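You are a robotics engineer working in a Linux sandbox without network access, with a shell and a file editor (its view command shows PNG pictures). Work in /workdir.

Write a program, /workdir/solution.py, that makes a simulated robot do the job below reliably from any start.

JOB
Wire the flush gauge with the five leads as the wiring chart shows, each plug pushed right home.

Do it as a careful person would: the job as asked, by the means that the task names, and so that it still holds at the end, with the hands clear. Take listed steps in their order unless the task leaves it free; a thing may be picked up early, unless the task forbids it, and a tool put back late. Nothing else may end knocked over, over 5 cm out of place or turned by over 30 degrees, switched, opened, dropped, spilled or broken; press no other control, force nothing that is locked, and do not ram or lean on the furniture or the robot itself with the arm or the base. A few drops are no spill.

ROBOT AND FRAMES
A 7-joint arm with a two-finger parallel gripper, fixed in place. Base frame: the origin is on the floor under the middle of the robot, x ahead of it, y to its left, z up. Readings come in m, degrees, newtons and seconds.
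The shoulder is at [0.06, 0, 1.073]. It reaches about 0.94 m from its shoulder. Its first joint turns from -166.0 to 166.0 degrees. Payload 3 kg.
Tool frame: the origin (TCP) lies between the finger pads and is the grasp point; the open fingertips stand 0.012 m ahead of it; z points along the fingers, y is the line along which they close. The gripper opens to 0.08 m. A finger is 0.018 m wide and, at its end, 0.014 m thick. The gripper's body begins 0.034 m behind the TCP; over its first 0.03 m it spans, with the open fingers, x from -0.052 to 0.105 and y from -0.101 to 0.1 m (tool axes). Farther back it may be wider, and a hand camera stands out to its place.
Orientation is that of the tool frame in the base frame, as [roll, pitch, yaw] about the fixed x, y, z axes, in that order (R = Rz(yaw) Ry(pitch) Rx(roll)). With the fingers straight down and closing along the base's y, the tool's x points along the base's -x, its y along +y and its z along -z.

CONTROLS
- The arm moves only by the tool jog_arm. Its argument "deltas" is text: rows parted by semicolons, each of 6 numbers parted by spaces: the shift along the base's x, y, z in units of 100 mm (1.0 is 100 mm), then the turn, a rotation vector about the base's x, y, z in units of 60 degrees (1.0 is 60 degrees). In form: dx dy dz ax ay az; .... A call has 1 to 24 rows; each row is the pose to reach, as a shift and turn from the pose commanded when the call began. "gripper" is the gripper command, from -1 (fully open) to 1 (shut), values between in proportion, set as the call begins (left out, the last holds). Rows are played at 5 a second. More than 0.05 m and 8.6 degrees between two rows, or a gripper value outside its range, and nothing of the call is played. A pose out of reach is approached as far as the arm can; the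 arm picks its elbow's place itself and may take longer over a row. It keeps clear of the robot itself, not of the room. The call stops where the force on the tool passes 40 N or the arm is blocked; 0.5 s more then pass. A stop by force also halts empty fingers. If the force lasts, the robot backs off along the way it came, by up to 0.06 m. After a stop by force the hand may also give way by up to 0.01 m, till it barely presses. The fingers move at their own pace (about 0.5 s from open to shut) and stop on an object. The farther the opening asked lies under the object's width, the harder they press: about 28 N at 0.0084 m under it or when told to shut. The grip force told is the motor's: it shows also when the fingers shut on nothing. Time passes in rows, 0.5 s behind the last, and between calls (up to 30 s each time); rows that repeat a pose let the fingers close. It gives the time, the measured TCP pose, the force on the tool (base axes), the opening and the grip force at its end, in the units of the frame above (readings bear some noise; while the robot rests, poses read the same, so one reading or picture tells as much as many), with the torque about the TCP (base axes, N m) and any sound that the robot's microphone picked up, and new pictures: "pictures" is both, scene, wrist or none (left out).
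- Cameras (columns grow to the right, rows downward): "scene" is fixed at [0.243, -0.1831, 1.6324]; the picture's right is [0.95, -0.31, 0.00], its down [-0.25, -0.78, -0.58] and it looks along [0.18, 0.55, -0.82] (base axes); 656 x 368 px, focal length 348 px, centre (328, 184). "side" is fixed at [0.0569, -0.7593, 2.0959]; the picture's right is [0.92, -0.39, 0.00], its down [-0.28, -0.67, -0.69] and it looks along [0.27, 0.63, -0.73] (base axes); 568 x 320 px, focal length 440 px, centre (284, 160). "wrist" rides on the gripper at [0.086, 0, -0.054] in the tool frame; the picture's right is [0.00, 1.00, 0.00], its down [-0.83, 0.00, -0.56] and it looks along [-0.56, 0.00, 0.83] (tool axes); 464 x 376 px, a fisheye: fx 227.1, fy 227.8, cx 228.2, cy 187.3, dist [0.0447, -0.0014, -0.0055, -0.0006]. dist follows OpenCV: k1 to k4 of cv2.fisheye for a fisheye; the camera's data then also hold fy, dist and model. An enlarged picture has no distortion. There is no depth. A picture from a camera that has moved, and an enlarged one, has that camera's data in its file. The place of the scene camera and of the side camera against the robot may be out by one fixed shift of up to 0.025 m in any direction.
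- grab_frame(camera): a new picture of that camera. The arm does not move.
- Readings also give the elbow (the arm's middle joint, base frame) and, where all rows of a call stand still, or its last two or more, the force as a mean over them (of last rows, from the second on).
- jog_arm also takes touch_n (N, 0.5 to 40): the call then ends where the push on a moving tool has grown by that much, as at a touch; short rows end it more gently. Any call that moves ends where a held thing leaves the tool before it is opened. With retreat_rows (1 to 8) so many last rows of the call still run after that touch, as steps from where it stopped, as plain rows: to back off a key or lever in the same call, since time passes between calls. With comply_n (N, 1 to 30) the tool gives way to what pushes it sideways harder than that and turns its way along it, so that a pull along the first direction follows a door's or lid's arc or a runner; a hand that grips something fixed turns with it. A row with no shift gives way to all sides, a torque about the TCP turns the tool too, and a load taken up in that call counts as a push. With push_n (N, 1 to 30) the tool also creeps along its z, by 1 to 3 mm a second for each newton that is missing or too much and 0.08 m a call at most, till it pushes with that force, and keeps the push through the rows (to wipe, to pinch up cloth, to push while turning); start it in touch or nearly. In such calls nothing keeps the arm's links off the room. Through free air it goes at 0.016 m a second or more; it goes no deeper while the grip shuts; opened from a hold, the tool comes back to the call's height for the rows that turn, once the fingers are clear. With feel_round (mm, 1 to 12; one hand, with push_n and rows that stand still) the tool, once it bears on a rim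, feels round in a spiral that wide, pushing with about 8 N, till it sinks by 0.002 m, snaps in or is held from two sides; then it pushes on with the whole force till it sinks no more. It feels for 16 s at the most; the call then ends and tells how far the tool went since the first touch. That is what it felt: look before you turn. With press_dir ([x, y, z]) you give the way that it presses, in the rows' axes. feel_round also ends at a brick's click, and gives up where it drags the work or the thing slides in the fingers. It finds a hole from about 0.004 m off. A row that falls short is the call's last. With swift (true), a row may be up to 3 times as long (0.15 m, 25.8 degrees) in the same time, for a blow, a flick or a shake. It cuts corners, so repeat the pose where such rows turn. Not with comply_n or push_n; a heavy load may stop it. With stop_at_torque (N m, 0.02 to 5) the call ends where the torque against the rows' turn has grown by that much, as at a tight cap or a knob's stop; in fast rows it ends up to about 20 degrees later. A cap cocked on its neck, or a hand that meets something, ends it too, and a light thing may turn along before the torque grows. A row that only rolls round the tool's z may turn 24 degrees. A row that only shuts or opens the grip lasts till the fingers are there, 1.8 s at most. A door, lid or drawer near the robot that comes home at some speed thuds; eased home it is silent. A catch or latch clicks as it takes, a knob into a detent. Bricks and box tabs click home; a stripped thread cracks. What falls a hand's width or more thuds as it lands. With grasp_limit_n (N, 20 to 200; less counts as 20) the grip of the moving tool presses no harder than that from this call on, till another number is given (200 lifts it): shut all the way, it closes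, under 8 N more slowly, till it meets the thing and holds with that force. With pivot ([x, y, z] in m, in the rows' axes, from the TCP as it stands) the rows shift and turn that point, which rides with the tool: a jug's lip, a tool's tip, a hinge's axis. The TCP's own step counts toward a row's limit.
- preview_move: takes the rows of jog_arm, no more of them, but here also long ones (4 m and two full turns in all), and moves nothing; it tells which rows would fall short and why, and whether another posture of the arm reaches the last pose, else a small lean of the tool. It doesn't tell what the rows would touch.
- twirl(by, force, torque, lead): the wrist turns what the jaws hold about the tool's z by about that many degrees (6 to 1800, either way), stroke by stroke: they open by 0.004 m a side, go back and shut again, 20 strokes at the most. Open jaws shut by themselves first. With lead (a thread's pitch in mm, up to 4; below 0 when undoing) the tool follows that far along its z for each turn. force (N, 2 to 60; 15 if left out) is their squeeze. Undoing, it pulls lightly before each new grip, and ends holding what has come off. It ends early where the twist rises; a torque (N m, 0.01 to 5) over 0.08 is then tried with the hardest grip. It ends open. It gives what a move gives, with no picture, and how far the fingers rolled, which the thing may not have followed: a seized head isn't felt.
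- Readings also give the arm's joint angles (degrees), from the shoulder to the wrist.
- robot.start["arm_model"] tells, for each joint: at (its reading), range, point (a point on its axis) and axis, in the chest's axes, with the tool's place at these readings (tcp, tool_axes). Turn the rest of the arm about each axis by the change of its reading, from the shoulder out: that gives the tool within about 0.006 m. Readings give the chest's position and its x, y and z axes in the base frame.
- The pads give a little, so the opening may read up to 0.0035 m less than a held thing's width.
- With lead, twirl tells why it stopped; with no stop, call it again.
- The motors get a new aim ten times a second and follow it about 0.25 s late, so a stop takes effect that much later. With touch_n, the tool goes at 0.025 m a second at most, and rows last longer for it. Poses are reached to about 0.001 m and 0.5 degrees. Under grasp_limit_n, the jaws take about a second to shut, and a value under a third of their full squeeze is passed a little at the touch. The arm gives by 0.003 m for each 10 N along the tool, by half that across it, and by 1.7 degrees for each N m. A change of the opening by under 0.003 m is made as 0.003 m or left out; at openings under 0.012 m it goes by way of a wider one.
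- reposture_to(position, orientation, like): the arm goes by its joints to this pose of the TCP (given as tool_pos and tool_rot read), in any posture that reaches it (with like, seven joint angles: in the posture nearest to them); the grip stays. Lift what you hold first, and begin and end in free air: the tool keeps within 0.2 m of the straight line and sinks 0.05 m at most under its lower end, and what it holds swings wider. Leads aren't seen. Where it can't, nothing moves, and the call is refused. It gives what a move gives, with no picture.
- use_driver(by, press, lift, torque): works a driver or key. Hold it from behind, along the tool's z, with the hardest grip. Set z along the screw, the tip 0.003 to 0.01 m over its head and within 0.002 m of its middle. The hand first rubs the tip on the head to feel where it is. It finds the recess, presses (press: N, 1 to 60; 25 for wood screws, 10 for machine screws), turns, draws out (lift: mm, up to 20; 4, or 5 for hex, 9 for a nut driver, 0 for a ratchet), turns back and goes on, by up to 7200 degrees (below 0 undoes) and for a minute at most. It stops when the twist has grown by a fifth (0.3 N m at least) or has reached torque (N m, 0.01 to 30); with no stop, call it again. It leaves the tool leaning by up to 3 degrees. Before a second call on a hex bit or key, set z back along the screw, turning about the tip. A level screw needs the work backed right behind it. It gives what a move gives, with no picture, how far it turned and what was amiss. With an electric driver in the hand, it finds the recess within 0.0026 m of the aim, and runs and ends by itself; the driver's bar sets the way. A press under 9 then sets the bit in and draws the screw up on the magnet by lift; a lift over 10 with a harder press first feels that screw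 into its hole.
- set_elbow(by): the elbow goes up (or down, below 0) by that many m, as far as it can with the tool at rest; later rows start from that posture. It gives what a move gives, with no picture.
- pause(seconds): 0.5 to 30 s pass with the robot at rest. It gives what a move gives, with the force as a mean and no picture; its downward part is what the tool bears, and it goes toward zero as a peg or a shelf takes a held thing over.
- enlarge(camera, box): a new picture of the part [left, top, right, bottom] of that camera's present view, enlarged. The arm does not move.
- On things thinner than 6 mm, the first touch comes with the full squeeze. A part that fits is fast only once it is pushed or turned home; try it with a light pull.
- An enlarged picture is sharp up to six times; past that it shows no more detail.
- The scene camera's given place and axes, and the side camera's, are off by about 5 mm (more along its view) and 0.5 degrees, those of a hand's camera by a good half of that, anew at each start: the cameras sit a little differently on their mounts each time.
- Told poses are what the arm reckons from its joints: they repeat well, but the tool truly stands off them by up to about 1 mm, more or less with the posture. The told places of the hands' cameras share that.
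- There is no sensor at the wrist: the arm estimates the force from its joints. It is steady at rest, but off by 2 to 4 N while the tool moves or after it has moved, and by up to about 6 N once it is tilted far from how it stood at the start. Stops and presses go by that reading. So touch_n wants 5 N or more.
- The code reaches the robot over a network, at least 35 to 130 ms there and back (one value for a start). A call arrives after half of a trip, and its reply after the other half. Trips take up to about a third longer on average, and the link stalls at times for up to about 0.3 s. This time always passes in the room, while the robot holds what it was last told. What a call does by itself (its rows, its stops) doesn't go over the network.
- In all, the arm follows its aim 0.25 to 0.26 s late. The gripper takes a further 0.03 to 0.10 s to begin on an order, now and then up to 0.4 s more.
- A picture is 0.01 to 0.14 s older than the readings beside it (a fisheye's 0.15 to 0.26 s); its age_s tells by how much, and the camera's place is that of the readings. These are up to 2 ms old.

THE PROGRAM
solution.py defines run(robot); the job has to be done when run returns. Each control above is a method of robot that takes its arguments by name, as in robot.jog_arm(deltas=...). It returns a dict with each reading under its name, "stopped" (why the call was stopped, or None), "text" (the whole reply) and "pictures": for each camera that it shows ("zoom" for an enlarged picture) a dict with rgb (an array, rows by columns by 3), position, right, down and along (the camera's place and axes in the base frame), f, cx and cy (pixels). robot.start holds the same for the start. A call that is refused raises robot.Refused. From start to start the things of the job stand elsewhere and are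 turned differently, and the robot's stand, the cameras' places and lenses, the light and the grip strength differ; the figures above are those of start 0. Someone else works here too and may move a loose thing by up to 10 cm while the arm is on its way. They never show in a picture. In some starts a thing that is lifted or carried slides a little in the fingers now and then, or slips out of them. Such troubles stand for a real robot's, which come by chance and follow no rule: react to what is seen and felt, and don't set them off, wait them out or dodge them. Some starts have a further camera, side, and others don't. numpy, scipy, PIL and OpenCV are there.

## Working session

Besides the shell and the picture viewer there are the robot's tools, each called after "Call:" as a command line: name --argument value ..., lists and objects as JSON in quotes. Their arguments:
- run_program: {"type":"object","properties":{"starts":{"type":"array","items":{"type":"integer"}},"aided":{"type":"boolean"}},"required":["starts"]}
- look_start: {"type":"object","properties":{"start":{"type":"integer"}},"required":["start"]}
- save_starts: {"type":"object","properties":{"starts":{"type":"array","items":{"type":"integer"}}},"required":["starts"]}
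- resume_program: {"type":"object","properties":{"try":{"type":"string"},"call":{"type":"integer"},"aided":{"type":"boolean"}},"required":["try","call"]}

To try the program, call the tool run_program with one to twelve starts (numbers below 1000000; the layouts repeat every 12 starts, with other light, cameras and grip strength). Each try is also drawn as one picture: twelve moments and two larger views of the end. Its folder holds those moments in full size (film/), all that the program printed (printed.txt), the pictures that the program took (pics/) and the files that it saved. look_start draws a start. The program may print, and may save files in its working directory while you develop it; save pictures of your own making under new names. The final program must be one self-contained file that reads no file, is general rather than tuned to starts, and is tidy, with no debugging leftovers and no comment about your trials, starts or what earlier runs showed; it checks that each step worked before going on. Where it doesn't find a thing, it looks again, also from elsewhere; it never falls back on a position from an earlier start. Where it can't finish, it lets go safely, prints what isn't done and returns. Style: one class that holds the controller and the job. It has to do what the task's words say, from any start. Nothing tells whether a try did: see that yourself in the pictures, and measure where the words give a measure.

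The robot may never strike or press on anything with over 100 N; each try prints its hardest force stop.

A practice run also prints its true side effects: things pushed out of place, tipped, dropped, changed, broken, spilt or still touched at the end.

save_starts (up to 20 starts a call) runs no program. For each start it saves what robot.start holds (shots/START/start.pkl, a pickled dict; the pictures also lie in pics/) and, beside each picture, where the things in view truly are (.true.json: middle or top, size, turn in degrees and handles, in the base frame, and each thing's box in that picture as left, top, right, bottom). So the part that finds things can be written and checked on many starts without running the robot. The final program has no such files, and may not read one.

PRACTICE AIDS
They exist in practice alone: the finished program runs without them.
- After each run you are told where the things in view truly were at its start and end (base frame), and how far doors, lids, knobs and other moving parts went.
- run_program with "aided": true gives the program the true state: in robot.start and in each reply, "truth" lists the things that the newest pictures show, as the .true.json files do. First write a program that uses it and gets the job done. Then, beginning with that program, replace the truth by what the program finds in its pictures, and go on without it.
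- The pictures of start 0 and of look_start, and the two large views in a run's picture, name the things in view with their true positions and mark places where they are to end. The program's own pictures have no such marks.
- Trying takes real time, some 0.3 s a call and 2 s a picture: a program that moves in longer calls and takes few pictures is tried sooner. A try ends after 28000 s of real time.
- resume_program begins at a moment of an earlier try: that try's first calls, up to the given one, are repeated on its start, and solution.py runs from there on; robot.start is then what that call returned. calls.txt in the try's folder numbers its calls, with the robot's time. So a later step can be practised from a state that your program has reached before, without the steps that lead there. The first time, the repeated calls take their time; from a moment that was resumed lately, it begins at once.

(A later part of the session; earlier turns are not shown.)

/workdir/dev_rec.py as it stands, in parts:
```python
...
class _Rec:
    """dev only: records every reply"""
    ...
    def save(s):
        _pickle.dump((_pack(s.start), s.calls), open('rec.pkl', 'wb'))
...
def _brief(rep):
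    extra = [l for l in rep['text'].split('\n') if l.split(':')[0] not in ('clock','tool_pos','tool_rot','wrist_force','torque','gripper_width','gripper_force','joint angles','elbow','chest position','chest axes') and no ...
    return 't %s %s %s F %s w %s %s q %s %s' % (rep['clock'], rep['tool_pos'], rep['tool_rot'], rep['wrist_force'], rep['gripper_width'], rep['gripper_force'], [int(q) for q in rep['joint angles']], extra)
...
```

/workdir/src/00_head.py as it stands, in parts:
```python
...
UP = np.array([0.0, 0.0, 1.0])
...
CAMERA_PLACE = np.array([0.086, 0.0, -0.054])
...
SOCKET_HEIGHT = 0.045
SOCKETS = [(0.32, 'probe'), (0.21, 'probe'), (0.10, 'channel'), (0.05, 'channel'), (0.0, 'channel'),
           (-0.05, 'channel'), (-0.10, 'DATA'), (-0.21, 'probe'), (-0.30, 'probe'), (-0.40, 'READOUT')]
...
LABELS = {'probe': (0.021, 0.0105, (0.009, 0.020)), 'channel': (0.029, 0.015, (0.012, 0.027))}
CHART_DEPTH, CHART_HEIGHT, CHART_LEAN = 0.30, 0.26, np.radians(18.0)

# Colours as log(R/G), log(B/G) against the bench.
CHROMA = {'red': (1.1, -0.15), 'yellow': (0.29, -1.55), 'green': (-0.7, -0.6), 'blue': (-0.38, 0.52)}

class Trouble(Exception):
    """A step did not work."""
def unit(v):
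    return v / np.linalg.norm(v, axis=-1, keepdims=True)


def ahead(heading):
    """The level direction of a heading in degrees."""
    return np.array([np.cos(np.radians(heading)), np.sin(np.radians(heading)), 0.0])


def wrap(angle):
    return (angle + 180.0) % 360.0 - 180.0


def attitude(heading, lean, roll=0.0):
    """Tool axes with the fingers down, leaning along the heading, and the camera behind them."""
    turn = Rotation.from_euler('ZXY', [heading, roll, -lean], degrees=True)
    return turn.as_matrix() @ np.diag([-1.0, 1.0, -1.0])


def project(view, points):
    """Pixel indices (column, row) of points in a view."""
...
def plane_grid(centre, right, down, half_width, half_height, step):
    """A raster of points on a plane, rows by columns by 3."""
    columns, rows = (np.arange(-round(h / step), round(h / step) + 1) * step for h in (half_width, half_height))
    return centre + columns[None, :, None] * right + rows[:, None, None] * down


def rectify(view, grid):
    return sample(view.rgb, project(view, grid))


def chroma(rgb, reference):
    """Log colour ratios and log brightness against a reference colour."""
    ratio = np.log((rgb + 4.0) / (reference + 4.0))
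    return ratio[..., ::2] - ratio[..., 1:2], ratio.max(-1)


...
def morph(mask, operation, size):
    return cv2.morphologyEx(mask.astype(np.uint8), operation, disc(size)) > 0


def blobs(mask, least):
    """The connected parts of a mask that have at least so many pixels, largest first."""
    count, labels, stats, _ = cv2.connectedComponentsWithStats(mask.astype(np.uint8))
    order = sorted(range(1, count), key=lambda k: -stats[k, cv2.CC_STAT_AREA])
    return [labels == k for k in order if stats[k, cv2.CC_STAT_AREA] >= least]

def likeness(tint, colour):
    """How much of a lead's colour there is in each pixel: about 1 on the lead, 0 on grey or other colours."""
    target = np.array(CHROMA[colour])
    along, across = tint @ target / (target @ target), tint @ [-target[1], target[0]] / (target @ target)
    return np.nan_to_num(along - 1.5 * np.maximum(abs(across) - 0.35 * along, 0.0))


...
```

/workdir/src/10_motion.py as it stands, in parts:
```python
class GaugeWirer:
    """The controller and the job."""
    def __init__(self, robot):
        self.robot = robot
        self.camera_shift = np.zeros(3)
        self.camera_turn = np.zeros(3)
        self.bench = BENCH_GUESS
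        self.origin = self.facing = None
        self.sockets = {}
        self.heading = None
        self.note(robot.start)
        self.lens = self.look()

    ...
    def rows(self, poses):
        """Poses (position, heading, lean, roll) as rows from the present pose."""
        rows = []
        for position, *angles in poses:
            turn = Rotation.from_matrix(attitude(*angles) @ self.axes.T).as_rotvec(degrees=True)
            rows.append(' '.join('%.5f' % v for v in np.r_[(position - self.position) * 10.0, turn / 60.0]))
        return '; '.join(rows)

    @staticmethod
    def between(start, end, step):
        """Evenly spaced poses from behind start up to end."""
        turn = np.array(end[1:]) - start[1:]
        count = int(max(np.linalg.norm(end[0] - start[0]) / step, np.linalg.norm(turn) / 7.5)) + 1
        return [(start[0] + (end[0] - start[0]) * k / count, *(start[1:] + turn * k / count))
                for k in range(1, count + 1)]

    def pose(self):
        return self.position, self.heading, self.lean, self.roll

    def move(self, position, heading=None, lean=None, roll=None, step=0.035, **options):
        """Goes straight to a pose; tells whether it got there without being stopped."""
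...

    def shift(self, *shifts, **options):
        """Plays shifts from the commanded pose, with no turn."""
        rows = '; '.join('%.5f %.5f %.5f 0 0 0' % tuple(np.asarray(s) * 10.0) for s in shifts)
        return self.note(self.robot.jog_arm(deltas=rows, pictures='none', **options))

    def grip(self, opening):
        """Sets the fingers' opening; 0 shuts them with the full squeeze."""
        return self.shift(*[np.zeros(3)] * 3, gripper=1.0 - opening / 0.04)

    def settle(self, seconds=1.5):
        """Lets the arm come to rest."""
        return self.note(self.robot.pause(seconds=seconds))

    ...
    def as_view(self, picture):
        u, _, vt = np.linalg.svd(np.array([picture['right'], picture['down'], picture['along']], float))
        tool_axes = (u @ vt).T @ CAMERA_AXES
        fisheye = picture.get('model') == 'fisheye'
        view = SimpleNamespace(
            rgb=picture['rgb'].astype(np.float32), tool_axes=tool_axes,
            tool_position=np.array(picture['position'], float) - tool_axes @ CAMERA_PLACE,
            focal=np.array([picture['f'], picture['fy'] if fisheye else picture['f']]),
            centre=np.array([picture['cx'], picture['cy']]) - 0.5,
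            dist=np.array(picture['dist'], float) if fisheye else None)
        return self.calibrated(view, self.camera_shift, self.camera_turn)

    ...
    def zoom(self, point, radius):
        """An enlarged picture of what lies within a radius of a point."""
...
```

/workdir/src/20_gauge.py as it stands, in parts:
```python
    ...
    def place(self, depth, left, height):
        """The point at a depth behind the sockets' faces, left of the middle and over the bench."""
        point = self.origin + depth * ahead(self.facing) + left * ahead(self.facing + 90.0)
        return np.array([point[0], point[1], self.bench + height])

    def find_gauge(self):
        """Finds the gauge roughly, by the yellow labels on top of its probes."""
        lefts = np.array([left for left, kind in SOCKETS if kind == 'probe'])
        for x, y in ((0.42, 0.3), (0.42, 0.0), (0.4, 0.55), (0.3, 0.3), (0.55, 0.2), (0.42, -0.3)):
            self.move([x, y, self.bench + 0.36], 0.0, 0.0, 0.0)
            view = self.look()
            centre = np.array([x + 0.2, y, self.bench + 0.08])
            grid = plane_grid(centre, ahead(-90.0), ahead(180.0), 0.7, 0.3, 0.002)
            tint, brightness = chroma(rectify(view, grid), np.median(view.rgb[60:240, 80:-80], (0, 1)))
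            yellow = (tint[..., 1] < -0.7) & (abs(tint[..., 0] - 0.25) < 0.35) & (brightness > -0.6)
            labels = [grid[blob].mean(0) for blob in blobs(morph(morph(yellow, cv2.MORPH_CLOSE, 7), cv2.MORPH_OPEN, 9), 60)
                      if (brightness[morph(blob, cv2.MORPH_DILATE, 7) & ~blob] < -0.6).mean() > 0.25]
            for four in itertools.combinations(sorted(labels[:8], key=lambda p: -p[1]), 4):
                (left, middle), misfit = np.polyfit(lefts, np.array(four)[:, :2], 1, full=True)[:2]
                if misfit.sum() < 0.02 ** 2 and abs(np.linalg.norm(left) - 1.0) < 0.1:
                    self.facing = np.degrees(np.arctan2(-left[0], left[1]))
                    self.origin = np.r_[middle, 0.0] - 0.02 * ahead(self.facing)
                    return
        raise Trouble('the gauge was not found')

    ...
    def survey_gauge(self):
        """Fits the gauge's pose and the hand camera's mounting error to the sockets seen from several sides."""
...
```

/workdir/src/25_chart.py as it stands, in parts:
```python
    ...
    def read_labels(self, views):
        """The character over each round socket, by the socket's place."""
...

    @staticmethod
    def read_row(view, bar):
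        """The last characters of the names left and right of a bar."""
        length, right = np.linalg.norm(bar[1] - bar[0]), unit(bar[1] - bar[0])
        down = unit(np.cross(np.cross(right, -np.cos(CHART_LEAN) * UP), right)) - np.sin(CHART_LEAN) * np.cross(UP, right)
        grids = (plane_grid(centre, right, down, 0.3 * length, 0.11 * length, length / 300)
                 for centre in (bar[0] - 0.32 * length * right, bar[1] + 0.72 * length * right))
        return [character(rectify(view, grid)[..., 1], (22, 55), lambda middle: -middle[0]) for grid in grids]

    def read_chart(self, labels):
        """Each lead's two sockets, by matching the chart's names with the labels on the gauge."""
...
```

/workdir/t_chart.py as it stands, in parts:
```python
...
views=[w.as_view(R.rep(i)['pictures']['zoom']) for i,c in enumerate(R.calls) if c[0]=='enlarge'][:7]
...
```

```bash
cd /workdir && python3 - <<'E'
s=open('src/00_head.py').read()
s=s.replace("CHART_DEPTH, CHART_HEIGHT, CHART_LEAN = 0.30, 0.26,","CHART_DEPTH, CHART_HEIGHT, CHART_LEAN = 0.30, 0.22,")
s=s.replace('''
# Colours as''','''
# Boxes are (low corner, high corner). The gauge's are in (depth behind the faces, left, height over the bench).
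AMPLIFIER = ((0.0, -0.13, 0.0), (0.135, 0.13, 0.092))
GAUGE_BOXES = [AMPLIFIER, ((0.0, -0.444, 0.0), (0.1, -0.356, 0.145)), ((-0.023, -0.412, 0.0), (0.0, -0.388, 0.006)),
               ((0.018, -0.35, 0.0), (0.1, 0.37, 0.007)), ((0.105, -0.37, 0.0), (0.3, 0.39, 0.13)),
               *[((0.0, left - 0.016, 0.0), (0.105, left + 0.016, 0.078)) for left, kind in SOCKETS if kind == 'probe']]
HAND_BOXES = [((-0.019, -0.102, -0.066), (0.019, 0.102, -0.037)), ((-0.027, -0.102, -0.11), (0.027, 0.102, -0.066)),
              ((-0.054, -0.017, -0.086), (-0.019, 0.017, -0.046)), ((0.019, -0.016, -0.09), (0.101, 0.016, -0.052)),
              ((0.101, -0.016, -0.09), (0.114, 0.016, -0.064)), ((-0.055, -0.055, -0.16), (0.055, 0.055, -0.11))]
BENCH_DEPTH = 0.335
SHOULDER = np.array([0.06, 0.0])

# A plug: half the length of its body, the lengths of its pin and its strain relief, half the body's width and height.
HALF_BODY, PIN, RELIEF = 0.0175, 0.009, 0.012
ROUND, FLAT = (0.0073, 0.0073), (0.0094, 0.0065)
CORD_LENGTH, CORD_WIDTH = 0.53, 0.004
MAP_STEP = 0.001

# Colours as''')
s+='''def likenesses(rgb, background):
    """The likeness of each pixel to each of the five leads."""
    tint, brightness = chroma(rgb, background)
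    shares = {colour: likeness(tint, colour) for colour in CHROMA}
    grey = np.clip(2.5 - 5.0 * np.linalg.norm(tint - (0.1, -0.1), axis=-1), 0.0, 1.0)
    return {**shares, 'black': np.nan_to_num(grey * (1.0 - np.exp(brightness)) / 1.4)}


def section(colour):
    return FLAT if colour == 'black' else ROUND


def plug_axes(plug):
    """A plug's axes as columns: along its pin, to its left, up."""
    return Rotation.from_euler('ZY', [plug.heading, -plug.pitch], degrees=True).as_matrix()


def plug_parts(colour):
    """The corner points of a plug's body and of its strain relief, in the plug's axes."""
    angles = np.radians(np.arange(0, 360, 15))
    circle = np.c_[np.zeros(len(angles)), np.cos(angles), np.sin(angles)]
    ring = np.sign(circle) * abs(circle) ** (0.3 if colour == 'black' else 1.0) * (0.0, *section(colour))
    along = np.array([1.0, 0.0, 0.0])
    return (np.r_[ring + HALF_BODY * along, ring - HALF_BODY * along],
            np.r_[circle * 0.0044 - HALF_BODY * along, circle * 0.003 - (HALF_BODY + RELIEF) * along])


def finger_boxes(inner, outer):
    """The fingers in the tool frame, with their pads anywhere between two openings."""
    return [((-half, min(sides), back), (half, max(sides), front))
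            for half, thickness, back, front in ((0.009, 0.014, -0.009, 0.012), (0.0105, 0.026, -0.037, -0.009))
            for sides in np.outer((1, -1), (inner / 2, outer / 2 + thickness))]


def surface(boxes, spacing):
    """Points on the faces of boxes."""
    points = []
    for low, high in np.array(boxes):
        lines = [np.linspace(a, b, int((b - a) / spacing) + 2) for a, b in zip(low, high)]
        grid = np.stack(np.meshgrid(*lines), -1).reshape(-1, 3)
        points.append(grid[((grid == low) | (grid == high)).any(1)])
    return np.concatenate(points)


def clearance(points, boxes):
    """The least distance from points to boxes, below 0 where they enter."""
    return min(np.maximum(low - points, points - high).max(1).min() for low, high in np.array(boxes))


def rays_meet(origin, points, boxes, margin):
    """Which of the rays from an origin through points meet one of the boxes."""
    inverse = (1.0 / (points - origin + 1e-12)).astype(np.float32)
    met = np.zeros(points.shape[:-1], bool)
    for low, high in np.array(boxes):
        first, second = (inverse * np.float32(corner - origin) for corner in (low - margin, high + margin))
        met |= np.minimum(first, second).max(-1).clip(0.0) < np.maximum(first, second).min(-1)
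    return met


def distances(mask):
    """How far each cell of a map is from a mask."""
    return cv2.distanceTransform((~mask).astype(np.uint8), cv2.DIST_L2, 5) * MAP_STEP


'''
open('src/00_head.py','w').write(s)

s=open('src/25_chart.py').read()
s=s.replace("        down = unit(np.cross(np.cross(right, -np.cos(CHART_LEAN) * UP), right)) - np.sin(CHART_LEAN) * np.cross(UP, right)\n",
"        down = np.cross(np.cos(CHART_LEAN) * ahead(self.facing) - np.sin(CHART_LEAN) * UP, right)\n")
s=s.replace("    @staticmethod\n    def read_row(view, bar):","    def read_row(self, view, bar):")
open('src/25_chart.py','w').write(s)

s=open('src/20_gauge.py').read()
s=s.replace('''    def find_gauge(self):''','''    def in_gauge(self, points):
        """Points as (depth, left, height)."""
        return (points - self.place(0.0, 0.0, 0.0)) @ np.array([ahead(self.facing), ahead(self.facing + 90.0), UP]).T

    def plugged_boxes(self):
        return [((-0.055, left - 0.01, SOCKET_HEIGHT - 0.008), (0.0, left + 0.01, SOCKET_HEIGHT + 0.008))
                for left in self.plugged]

    def find_gauge(self):''')
open('src/20_gauge.py','w').write(s)
E
cat > src/30_bench.py <<'E'
    # ---------------------------------------------------------------- the leads

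    def hidden(self, view, points, boxes):
        """Which points show one of the boxes or a finger in a view."""
        in_tool = (np.array([view.origin]) - view.tool_position) @ view.tool_axes, (points - view.tool_position) @ view.tool_axes
        return (rays_meet(self.in_gauge(view.origin), self.in_gauge(points), boxes, 0.002)
                | rays_meet(in_tool[0][0], in_tool[1], finger_boxes(view.opening, view.opening), 0.0015))

    def map_grid(self, height):
        return plane_grid(self.place(-0.14, 0.0, height), ahead(self.facing - 90.0), -ahead(self.facing), 0.7, 0.26, MAP_STEP)

    def cells(self, points):
        """The rows and columns of points on the map."""
        depth, left, _ = np.moveaxis(self.in_gauge(points), -1, 0)
        return tuple(np.clip((limit - value) / MAP_STEP, 0, span / MAP_STEP).round().astype(int)
                     for value, limit, span in ((depth, 0.12, 0.52), (left, 0.7, 1.4)))

    def map_leads(self, view, grid):
        """A mask for each lead on a piece of the map, and the mask of what was seen."""
        rgb = rectify(view, grid)
        seen = ~np.isnan(rgb[..., 0]) & ~self.hidden(view, grid, GAUGE_BOXES + self.plugged_boxes())
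        on_bench = seen & (self.in_gauge(grid)[..., 0] > 0.004 - BENCH_DEPTH)
        self.bench_colour = np.median(rgb[on_bench], 0)
        rgb[~seen] = self.bench_colour
        coarse = ndimage.median_filter(np.where(on_bench[..., None], rgb, self.bench_colour)[::6, ::6], (9, 9, 1))
        shares = likenesses(rgb, cv2.resize(coarse, rgb.shape[1::-1]))
        return {colour: (share > 0.38) & on_bench for colour, share in shares.items()}, seen

    @staticmethod
    def match_plug(mask, blob, colour):
        """The cell and the map direction at which a plug's outline best covers a blob, and how well."""
        row, column = (int(v.mean()) for v in np.nonzero(blob))
        patch = np.pad(mask, 60)[row:row + 121, column:column + 121].astype(np.float32)
        down, right = (np.mgrid[-42:43, -42:43] * MAP_STEP)
        best = []
        for angle in range(0, 360, 5):
            forward = ahead(angle)
            along, across = -down * forward[0] - right * forward[1], abs(down * forward[1] - right * forward[0])
            outside = np.maximum(abs(along) - HALF_BODY, across - section(colour)[0])
            tail = (along < -HALF_BODY) & (along > -0.04) & (across < np.interp(-along, (HALF_BODY, 0.03), (0.0045, 0.0025)))
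            inside = (outside < 0.0) | tail
            template = (inside - 0.5 * ((outside < 0.004) & ~inside)) / inside.sum()
            _, score, _, (x, y) = cv2.minMaxLoc(cv2.matchTemplate(patch, template.astype(np.float32), cv2.TM_CCORR))
            best.append((score, (row + y - 18, column + x - 18), angle))
        return max(best)

    def find_plugs(self, masks, grid, view):
        """The loose plugs on a piece of the map."""
        plugs, anything = [], np.any(list(masks.values()), 0)
        for colour, mask in masks.items():
            bridged = morph(mask, cv2.MORPH_CLOSE, 3) | morph(mask, cv2.MORPH_CLOSE, 9) & morph(anything, cv2.MORPH_CLOSE, 3)
            for blob in blobs(morph(bridged, cv2.MORPH_OPEN, 11), 130)[:4]:
                score, cell, angle = self.match_plug(bridged, blob, colour)
                if score > 0.55 and 0 <= cell[0] < grid.shape[0] and 0 <= cell[1] < grid.shape[1]:
                    plugs.append(SimpleNamespace(colour=colour, middle=grid[cell], heading=self.facing + angle, pitch=0.0,
                                                 score=score, view=view))
        return plugs

    def scan(self, offset=0.0):
        """Maps the bench from above; returns the loose plugs of the leads that are not done."""
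        grid = self.map_grid(ROUND[1])
        lefts = self.in_gauge(grid[0])[:, 1]
        stations = np.array([0.42, 0.14, -0.14, -0.42]) + offset
        self.cords = {colour: np.zeros(grid.shape[:2], bool) for colour in self.wiring}
        self.views, plugs = [], []
        for left in stations if self.in_gauge(self.position)[1] > 0.0 else stations[::-1]:
            axes = attitude(self.facing, -12.0)
            self.travel(self.place(-0.18, left, 0.36) - axes @ CAMERA_PLACE, self.facing, -12.0)
            self.settle(1.0)
            view = self.zoom(self.place(-0.155, left, 0.0), 0.22)
            self.views.append(view)
            nearest = abs(lefts - left) <= abs(lefts[:, None] - stations).min(1)
            piece = abs(lefts - left) < 0.22
            masks, _ = self.map_leads(view, grid[:, piece])
            for colour, mask in masks.items():
                self.cords[colour][:, piece & nearest] = mask[:, nearest[piece]]
            for plug in self.find_plugs(masks, grid[:, piece], view):
                plug.score -= abs(self.in_gauge(plug.middle)[1] - left)
                plugs.append(plug)
        loose = []
        for plug in sorted(plugs, key=lambda p: -p.score):
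            same = [other for other in loose if other.colour == plug.colour]
            if len(same) < len(self.free_sockets(plug.colour)) and all(np.linalg.norm(p.middle - plug.middle) > 0.02 for p in same):
                loose.append(plug)
        return loose

    def plug_picture(self, plug, view, boxes):
        """A view's piece around a plug: its raster, how much it looks like the plug, and which of it counts."""
        sight = unit(plug.middle - view.origin)
        right = unit(np.cross(sight, view.axes[1]))
        axes = np.array([right, np.cross(sight, right), sight])
        grid = plane_grid(plug.middle, axes[0], axes[1], 0.036, 0.036, 0.0003)
        rgb = rectify(view, grid)
        counts = ~np.isnan(rgb[..., 0]) & ~self.hidden(view, grid, boxes)
        level = np.percentile(rgb[counts].max(1), 75) if counts.any() else 1.0
        shares = likenesses(rgb, self.bench_colour * level / self.bench_colour.max())
        target = np.clip((shares.pop(plug.colour) - 0.2) / 0.4, 0.0, 1.0)
        crossing = morph(np.max([shares[colour] for colour in shares if colour != 'black'], 0) > 0.4, cv2.MORPH_DILATE, 5)
        raster = SimpleNamespace(origin=view.origin, axes=axes, dist=None, centre=len(grid) / 2 - 0.5,
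                                 focal=np.linalg.norm(plug.middle - view.origin) / 0.0003)
        return raster, target.astype(np.float32), counts & ~crossing

    @staticmethod
    def silhouette(plug, raster, parts):
        """Convex parts of a plug drawn on a raster, with soft edges."""
        size = int(raster.centre * 2 + 1)
        canvas = np.zeros((size * 4, size * 4), np.uint8)
        for part in parts:
            corners = (project(raster, plug.middle + part @ plug_axes(plug).T) * 4 + 1.5) * 16
            cv2.fillConvexPoly(canvas, cv2.convexHull(corners.clip(-1e5, 1e5).round().astype(np.int32)), 255, shift=4)
        return cv2.resize(canvas, (size, size), interpolation=cv2.INTER_AREA).astype(np.float32) / 255.0

    def fit_plug(self, guess, views, doubts, boxes):
        """The plug whose outline fits the views, given the doubts (along, left, up in mm; turn, pitch in degrees)."""
        def moved(change):
            return SimpleNamespace(**{**vars(guess), 'middle': guess.middle + plug_axes(guess) @ change[:3] * 0.001,
                                      'heading': guess.heading + change[3], 'pitch': guess.pitch + change[4]})

        def misfit(change, blur, weights):
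            errors = [cv2.GaussianBlur((self.silhouette(moved(change), raster, parts) - target) * weight, (0, 0), blur)
                      for (raster, target, _), weight in zip(pictures, weights)]
            return np.r_[np.ravel([error[::2, ::2] for error in errors]) * np.sqrt(blur), change / doubts]

        parts, pictures = plug_parts(guess.colour), [self.plug_picture(guess, view, boxes) for view in views]
        end = parts[1][len(parts[1]) // 2:]
        cord = [np.r_[end * (1.0, 1.3, 1.3) + (0.001, 0.0, 0.0), end * (1.0, 2.5, 2.5) - (0.025, 0.0, 0.0)]]
        change = np.zeros(5)
        for blur in (8.0, 8.0, 5.0, 5.0, 3.0, 3.0, 2.0, 2.0, 2.0):
            weights = [counts & (self.silhouette(moved(change), raster, cord) == 0.0) for raster, _, counts in pictures]
            slopes = [(misfit(change + step, blur, weights) - misfit(change - step, blur, weights)) / (2.0 * step.sum())
                      for step in np.diag([0.3, 0.3, 0.3, 1.0, 1.0])]
            change = change - np.linalg.lstsq(np.transpose(slopes), misfit(change, blur, weights), rcond=None)[0].clip(-6.0, 6.0)
        plug = moved(change)
        bodies = [(self.silhouette(plug, raster, parts[:1]) > 0.5) & counts for raster, _, counts in pictures]
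        plug.score = min(target[body].sum() / max(body.sum(), 300) for body, (_, target, _) in zip(bodies, pictures))
        return plug

E
cat > src/40_plan.py <<'E'
    # ---------------------------------------------------------------- planning

    def free_sockets(self, colour):
        return [left for left in self.wiring[colour] if left not in self.plugged]

    @staticmethod
    def unwound(position, heading):
        """The heading within the turn that the wrist can make at a place, and how far it is from the turn's ends."""
        x, y = position[:2] - SHOULDER
        middle = np.degrees(np.arctan2(y, x)) + 45.0
        return middle + wrap(heading - middle), 164.0 - abs(wrap(heading - middle))

    def grasp_at(self, point, heading, lean, width, tips=0.001):
        """A grasp over a point, with the fingertips so high over the bench."""
        height = tips + 0.012 * np.cos(np.radians(lean)) + 0.009 * abs(np.sin(np.radians(lean)))
        position = np.r_[point[:2], self.bench + height]
        return SimpleNamespace(position=position, heading=self.unwound(position, heading)[0], lean=lean, width=width,
                               opening=width + (0.008 if width > CORD_WIDTH else 0.014), socket=None)

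    def hand_points(self, position, heading, lean, opening):
        """Points on the hand and on the room that its fingers sweep."""
        if opening not in self.hands:
            self.hands[opening] = np.r_[surface(finger_boxes(0.0, opening), 0.004), surface(HAND_BOXES, 0.012)]
        return position + self.hands[opening] @ attitude(heading, lean).T

    def room(self, grasp, cord_distances, plug_distances):
        """How far a grasp stays from cords; None where the hand would meet the gauge or a plug."""
        points = self.hand_points(grasp.position, grasp.heading, grasp.lean, grasp.opening)
        heights = points[:, 2] - self.bench
        if (clearance(self.in_gauge(points), GAUGE_BOXES + self.plugged_boxes()) < 0.004
                or plug_distances[self.cells(points[heights < 0.02])].min() < 0.0015):
            return None
        return cord_distances[self.cells(points[heights < heights.min() + 0.005])].min()

    def footprint(self, plug, behind, margin):
        """The cells under a plug's body and some length of its cord."""
        reach = section(plug.colour)[0] + margin
        corners = [(along, side, 0.0) for along in (HALF_BODY + margin, -HALF_BODY - behind) for side in (reach, -reach)]
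        mask = np.zeros(self.cords['black'].shape, np.uint8)
        cells = np.transpose(self.cells(plug.middle + corners @ plug_axes(plug).T)[::-1])
        return cv2.fillConvexPoly(mask, cv2.convexHull(cells.astype(np.int32)), 1) > 0

    def other_cords(self, colour):
        return np.any([mask for other, mask in self.cords.items() if other != colour], 0)

    def plug_grasps(self, plug, plugs):
        """Grasps on a plug's body with their costs: to plug it in where a socket is named, else to lay it elsewhere."""
        others = self.other_cords(plug.colour)
        cords = distances(morph(others | self.cords[plug.colour] & ~self.footprint(plug, 0.035, 0.005), cv2.MORPH_OPEN, 2))
        bodies = distances(np.any([self.footprint(other, RELIEF, 0.0) for other in plugs if other is not plug] + [others & False], 0))
        covered = (others & self.footprint(plug, -0.002, -0.003)).sum() > 12
        mates = [self.in_gauge(other.middle)[1] for other in plugs if other.colour == plug.colour]
        sockets = sorted(self.free_sockets(plug.colour), reverse=bool(self.in_gauge(plug.middle)[1] > np.mean(mates)))
        options = [(0.0, 0.0, lean, back, left) for left in sockets for lean, back in
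                   ([(30.0, 0.010)] if dict(SOCKETS)[left] == 'READOUT' else itertools.product((6.0, 13.0, 20.0), (0.0, 0.004, 0.008)))]
        options += [(1.2, turn, 0.0, back, None) for turn in (0.0, 180.0) for back in (-0.01, 0.0, 0.01)]
        for cost, turn, lean, back, left in options:
            where = plug.middle - back * ahead(plug.heading), plug.heading + turn, lean, 2.0 * section(plug.colour)[0]
            grasp = self.grasp_at(*where)
            room = self.room(grasp, cords, bodies)
            if room is None:
                continue
            if room < 0.0015:
                grasp, cost = self.grasp_at(*where, tips=0.0042), cost + 0.7 + lean / 40.0
            grasp.socket = left
            cost += 0.002 * abs(lean - 14.0) + 10.0 * abs(back - 0.003) + 50.0 * max(0.006 - room, 0.0) + 1.2 * covered
            yield cost + 0.3 * (left not in (None, sockets[0])), grasp

    def cord_grasps(self, plug, plugs):
        """Grasps on a plug's cord with their costs, to draw the plug elsewhere."""
        cords = distances(morph(self.other_cords(plug.colour), cv2.MORPH_OPEN, 2))
        bodies = distances(np.any([self.footprint(other, RELIEF, 0.0) for other in plugs], 0))
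        points = self.map_grid(CORD_WIDTH / 2)[self.cords[plug.colour] & (bodies > 0.004)]
        hanging = [self.place(0.0, left, 0.0) for left in self.wiring[plug.colour] if left in self.plugged]
        _, picks = np.unique((points[:, :2] / 0.01).round(), axis=0, return_index=True)
        for point in points[picks]:
            near = points[np.linalg.norm(points - point, axis=1) < 0.01]
            distance = np.linalg.norm(point - plug.middle)
            if len(near) < 35 or distance > 0.3 or any(np.linalg.norm(point - end) < 0.17 for end in hanging):
                continue
            x, y, _ = np.linalg.svd(near - near.mean(0), full_matrices=False)[2][0]
            for turn, skew in itertools.product((0.0, 180.0), (0.0, -15.0, 15.0, -30.0, 30.0)):
                grasp = self.grasp_at(near.mean(0), np.degrees(np.arctan2(y, x)) + turn + skew, 0.0, CORD_WIDTH, 0.0003)
                room = self.room(grasp, cords, bodies)
                if room is not None:
                    yield 1.3 + 4.0 * distance + 0.01 * abs(skew) + 150.0 * max(0.005 - room, 0.0), grasp

    def resting_place(self, plug, turns):
        """The shift and turn that bring a plug to a clear place from which it can be plugged in."""
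        clear = distances(morph(self.other_cords(plug.colour), cv2.MORPH_OPEN, 2))
        ends = [self.place(-0.05, left, 0.0) for left in self.wiring[plug.colour] if left in self.plugged]
        start, choices = self.in_gauge(plug.middle)[1], []
        for depth, left, turn in itertools.product(np.arange(-0.27, -0.13, 0.01), np.arange(-0.2, 0.21, 0.01) + start, turns):
            spot = self.place(depth, left, ROUND[1])
            shift = (spot - plug.middle) * (1.0, 1.0, 0.0)
            reach = np.linalg.norm(spot[:2] - SHOULDER)
            cost = (2.0 * np.linalg.norm(shift) + 30.0 * max(0.04 - np.linalg.norm(shift), 0.0) + 0.004 * abs(turn)
                    + 3.0 * max(-shift @ ahead(plug.heading), 0.0) + 20.0 * max(depth + 0.175, 0.0)
                    + 50.0 * max(0.04 - clear[self.cells(spot)], 0.0) + 15.0 * max(abs(reach - 0.57) - 0.21, 0.0)
                    + 0.05 * max(20.0 - self.unwound(spot, plug.heading + turn)[1], 0.0)
                    + sum(50.0 * max(np.linalg.norm(spot - end) - 0.8 * CORD_LENGTH, 0.0) for end in ends))
            choices.append((cost, turn, shift))
        return min(choices, key=lambda choice: choice[0])[:0:-1]

    def choose(self, plugs):
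        """The next plug to work on and the grasp for it, or None."""
        choices = []
        for plug in plugs:
            depth, left, _ = self.in_gauge(plug.middle)
            grasps = list(self.plug_grasps(plug, plugs))
            if min([cost for cost, grasp in grasps if grasp.socket is not None], default=9.0) > 1.0:
                grasps += self.cord_grasps(plug, plugs)
            rank = (14.0 * min(-depth, 0.18) + 0.5 * left + 0.4 * (len(self.free_sockets(plug.colour)) == 1)
                    - 2.0 * (self.laid is not None and self.laid[0] == plug.colour and np.linalg.norm(self.laid[1] - plug.middle) < 0.15))
            for cost, grasp in grasps:
                cost += sum(0.8 for position in self.tried if np.linalg.norm(position - grasp.position) < 0.015)
                choices.append((rank + cost + 0.02 * max(15.0 - self.unwound(grasp.position, grasp.heading)[1], 0.0), plug, grasp))
        for _, plug, grasp in sorted(choices, key=lambda choice: choice[0])[:60]:
            if self.reachable((grasp.position, grasp.heading, grasp.lean, 0.0)):
                return plug, grasp
        return None

E
cat > src/50_job.py <<'E'
    # ---------------------------------------------------------------- handling

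    def lower(self, position):
        """Comes straight down to a place; on meeting something it stops and lets off the pressure."""
        options = {'touch_n': 7.0}
        if (self.move(position + 0.012 * UP, step=0.005, **options) if self.position[2] - position[2] > 0.02 else True) \
                and self.move(position, step=0.002, **options):
            self.settle(0.5)
        for _ in range(6):
            if self.reply['wrist_force'][2] < 5.0:
                break
            self.shift(*[0.001 * UP] * 3)

    def take(self, plug, grasp):
        """Grips a plug or its cord; returns the plug as it lay."""
        if not self.travel(grasp.position + 0.05 * UP, grasp.heading, grasp.lean, opening=grasp.opening):
            raise Trouble('the hand did not get to the %s lead' % plug.colour)
        if grasp.width > CORD_WIDTH:
            self.settle()
            seen = self.fit_plug(plug, [plug.view, self.zoom(plug.middle, 0.04)], (4.0, 4.0, 2.0, 8.0, 4.0),
                                 GAUGE_BOXES + self.plugged_boxes())
            shift = (seen.middle - plug.middle) * (1.0, 1.0, 0.0)
            if seen.score < 0.6 or np.linalg.norm(shift) > 0.006:
                raise Trouble('the %s plug is no longer where it was' % plug.colour)
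            grasp.position, grasp.heading = grasp.position + shift, grasp.heading + seen.heading - plug.heading
            plug = seen
            self.move(grasp.position + 0.03 * UP, grasp.heading, grasp.lean, 0.0)
        self.lower(grasp.position)
        if self.position[2] - grasp.position[2] > 0.006:
            raise Trouble('something is in the way of the fingers')
        self.grip(0.0)
        if not grasp.width - 0.0035 < self.width < grasp.width + (0.0012 if grasp.width > CORD_WIDTH else 0.006):
            raise Trouble('the fingers did not close on the %s lead' % plug.colour)
        return plug

    def let_go(self):
        """Opens the fingers a little and raises the hand."""
        self.grip(min(self.width + 0.009, 0.08))
        self.move(self.position + 0.07 * UP, step=0.015)

    def lay(self, position, heading):
        """Lays what is held on the bench."""
        self.travel(position + 0.025 * UP, heading, self.lean, height=0.075, step=0.02)
        self.lower(position + 0.001 * UP)
        self.let_go()

    def fetch(self, plug, grasp):
        """Brings a plug, by its body or its cord, to a clear place."""
        shift, turn = self.resting_place(plug, (0.0, -25.0, 25.0) if grasp.width > CORD_WIDTH else (0.0,))
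        self.laid = plug.colour, plug.middle + shift
        self.lay(grasp.position + shift, self.unwound(grasp.position + shift, grasp.heading + turn)[0])

    def in_hand(self, plug, position, axes):
        """A plug's middle and its direction in the frame of a tool pose."""
        return (plug.middle - position) @ axes, plug_axes(plug)[:, 0] @ axes

    def lined_up(self, held, left, gap):
        """The tool pose that holds a plug square to a socket, with a gap between its body and the face."""
        middle, direction = held
        heading = self.facing - np.degrees(np.arcsin(direction[1]))
        lean = np.degrees(np.arctan2(direction[2], -direction[0]))
        return self.place(-gap - HALF_BODY, left, SOCKET_HEIGHT) - attitude(heading, lean) @ middle, heading, lean

    def check_held(self, colour, held):
        """Looks how the plug sits in the fingers now."""
        self.settle()
        view = self.zoom(self.position + self.axes @ held[0], 0.028)
        x, y, z = view.tool_axes @ held[1]
        guess = SimpleNamespace(colour=colour, middle=view.tool_position + view.tool_axes @ held[0],
                                heading=np.degrees(np.arctan2(y, x)), pitch=np.degrees(np.arcsin(z)))
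        seen = self.fit_plug(guess, [view], (3.0, 1.0, 3.0, 1.0, 6.0), GAUGE_BOXES[1:])
        return held

    def holds_pull(self):
        """Tells whether the held plug stays in under a light pull."""
        forward = ahead(self.facing)
        self.settle(0.5)
        start = self.position
        ease = min(self.reply['wrist_force'] @ forward, 0.0) / 2600.0
        self.shift(*[(ease - 0.0022) * forward] * 3)
        held = (start - self.position) @ forward < 0.0012
        self.shift(*[0.0022 * forward] * 3)
        return held

    def push_home(self, force, spiral):
        """Presses the held plug into the socket before it; tells whether it is fast."""
        reply = self.shift(*[np.zeros(3)] * 5, push_n=force, feel_round=spiral, press_dir=list(ahead(self.facing)))
        return self.holds_pull() and 'snap' in reply['text']

    def plug_in(self, plug, grasp):
        """Carries the plug just taken to its socket and pushes it home."""
        held, left = self.in_hand(plug, self.position, self.axes), grasp.socket
        position, heading, lean = self.lined_up(held, left, 0.10)
        if not self.travel(position + 0.04 * UP, heading, lean, height=0.11, step=0.025):
            raise Trouble('the %s plug did not get to its socket' % plug.colour)
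        for force, spiral in ((20.0, 5.0), (25.0, 8.0)):
            self.check_held(plug.colour, held)
            self.move(*self.lined_up(held, left, 0.035), 0.0, step=0.015, touch_n=12.0)
            self.check_held(plug.colour, held)
            self.move(*self.lined_up(held, left, PIN + 0.004), 0.0, step=0.005, touch_n=8.0)
            if self.push_home(force, spiral):
                self.plugged[left] = plug.colour
                return self.let_go()
            self.move(self.position - 0.05 * ahead(self.facing), step=0.01)
        raise Trouble('the %s plug did not go home' % plug.colour)

    def put_away(self, colour):
        """Ends a step that failed: what is still held is laid on the bench, and the hand comes clear."""
        if self.width > 0.001 and self.reply['gripper_force'] > 10.0 and self.position[2] > self.bench + 0.03:
            plug = SimpleNamespace(colour=colour, middle=self.position, heading=self.heading)
            shift, _ = self.resting_place(plug, (0.0,))
            self.lay(self.grasp_at(self.position + shift, self.heading, self.lean, self.width).position, self.heading)
        else:
            self.let_go()

    # ---------------------------------------------------------------- the job

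    def work(self):
        self.find_gauge()
        self.wiring = self.read_chart(self.read_labels(self.survey_gauge()))
        misses = 0
        for _ in range(40):
            plugs = self.scan((0.0, 0.14, -0.14)[misses % 3])
            if len(self.plugged) == len(SOCKETS):
                return
            choice = self.choose(plugs)
            if choice is None:
                misses += 1
                if misses > 3:
                    raise Trouble('no plug that is left can be found and taken')
                continue
            misses, self.laid, (plug, grasp) = 0, None, choice
            self.tried.append(grasp.position)
            try:
                (self.fetch if grasp.socket is None else self.plug_in)(self.take(plug, grasp), grasp)
            except Trouble as trouble:
                print('Trying again:', trouble)
                self.put_away(plug.colour)
        raise Trouble('too many steps failed')
E
python3 - <<'E'
s=open('/workdir/src/10_motion.py').read()
s=s.replace('''        self.sockets = {}
''','''        self.wiring, self.plugged = {}, {}
        self.cords, self.views, self.bench_colour = {}, [], None
        self.hands, self.tried, self.laid = {}, [], None
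''')
s=s.replace('''    def shift(self, *shifts''','''    def route(self, goal, height):
        """The way to a pose: up to a height over the bench or more, across, and down."""
        level = max(self.bench + height, min(self.position[2], goal[0][2]))
        corners = [(np.r_[pose[0][:2], max(pose[0][2], level)], *pose[1:]) for pose in (self.pose(), goal)] + [goal]
        return [pose for before, pose in zip([self.pose()] + corners, corners)
                if np.linalg.norm(pose[0] - before[0]) > 0.001 or pose is corners[1]]

    def reachable(self, goal):
        """Tells whether the arm can follow the way to a pose."""
        corners = [self.pose()] + self.route(goal, CLEAR_HEIGHT)
        poses = [pose for start, end in zip(corners, corners[1:]) for pose in self.between(start, end, 0.2, 40.0)]
        return 'every row is in reach' in self.robot.preview_move(deltas=self.rows(poses))['text']

    def travel(self, position, heading, lean, roll=0.0, height=CLEAR_HEIGHT, step=0.04, opening=None):
        """Goes to a pose over the top of things; tells whether it got there."""
        options = {} if opening is None else {'gripper': 1.0 - opening / 0.04}
        return all(self.move(*pose, step=step, **options) for pose in self.route((position, heading, lean, roll), height))

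    def shift(self, *shifts''')
s=s.replace('''    def between(start, end, step):''','''    def between(start, end, step, turn_step=7.5):''').replace("np.linalg.norm(turn) / 7.5)","np.linalg.norm(turn) / turn_step)")
s=s.replace("rgb=picture['rgb'].astype(np.float32), tool_axes=tool_axes,","rgb=picture['rgb'].astype(np.float32), opening=self.width, tool_axes=tool_axes,")
open('/workdir/src/10_motion.py','w').write(s)
s=open('/workdir/src/00_head.py').read()
s=s.replace("MAP_STEP = 0.001\n","MAP_STEP = 0.001\nCLEAR_HEIGHT = 0.17\n")
open('/workdir/src/00_head.py','w').write(s)
E
cat > exp.py <<'E'

def run(robot):
    robot = _Rec(robot)
    try:
        w = GaugeWirer(robot); w.find_gauge()
        labels = w.read_labels(w.survey_gauge()); print('STATE', w.origin, w.facing, w.camera_shift, w.camera_turn)
        w.wiring = w.read_chart(labels); print(w.wiring)
        t=_time.process_time(); plugs = w.scan(); print(len(plugs), _time.process_time()-t)
    finally:
        robot.save()
E
cat src/*.py dev_rec.py exp.py > solution.py; python3 -m pyflakes solution.py 2>&1 | head; python3 -c "import solution"
```

```text
python3.13: No module named pyflakes
```

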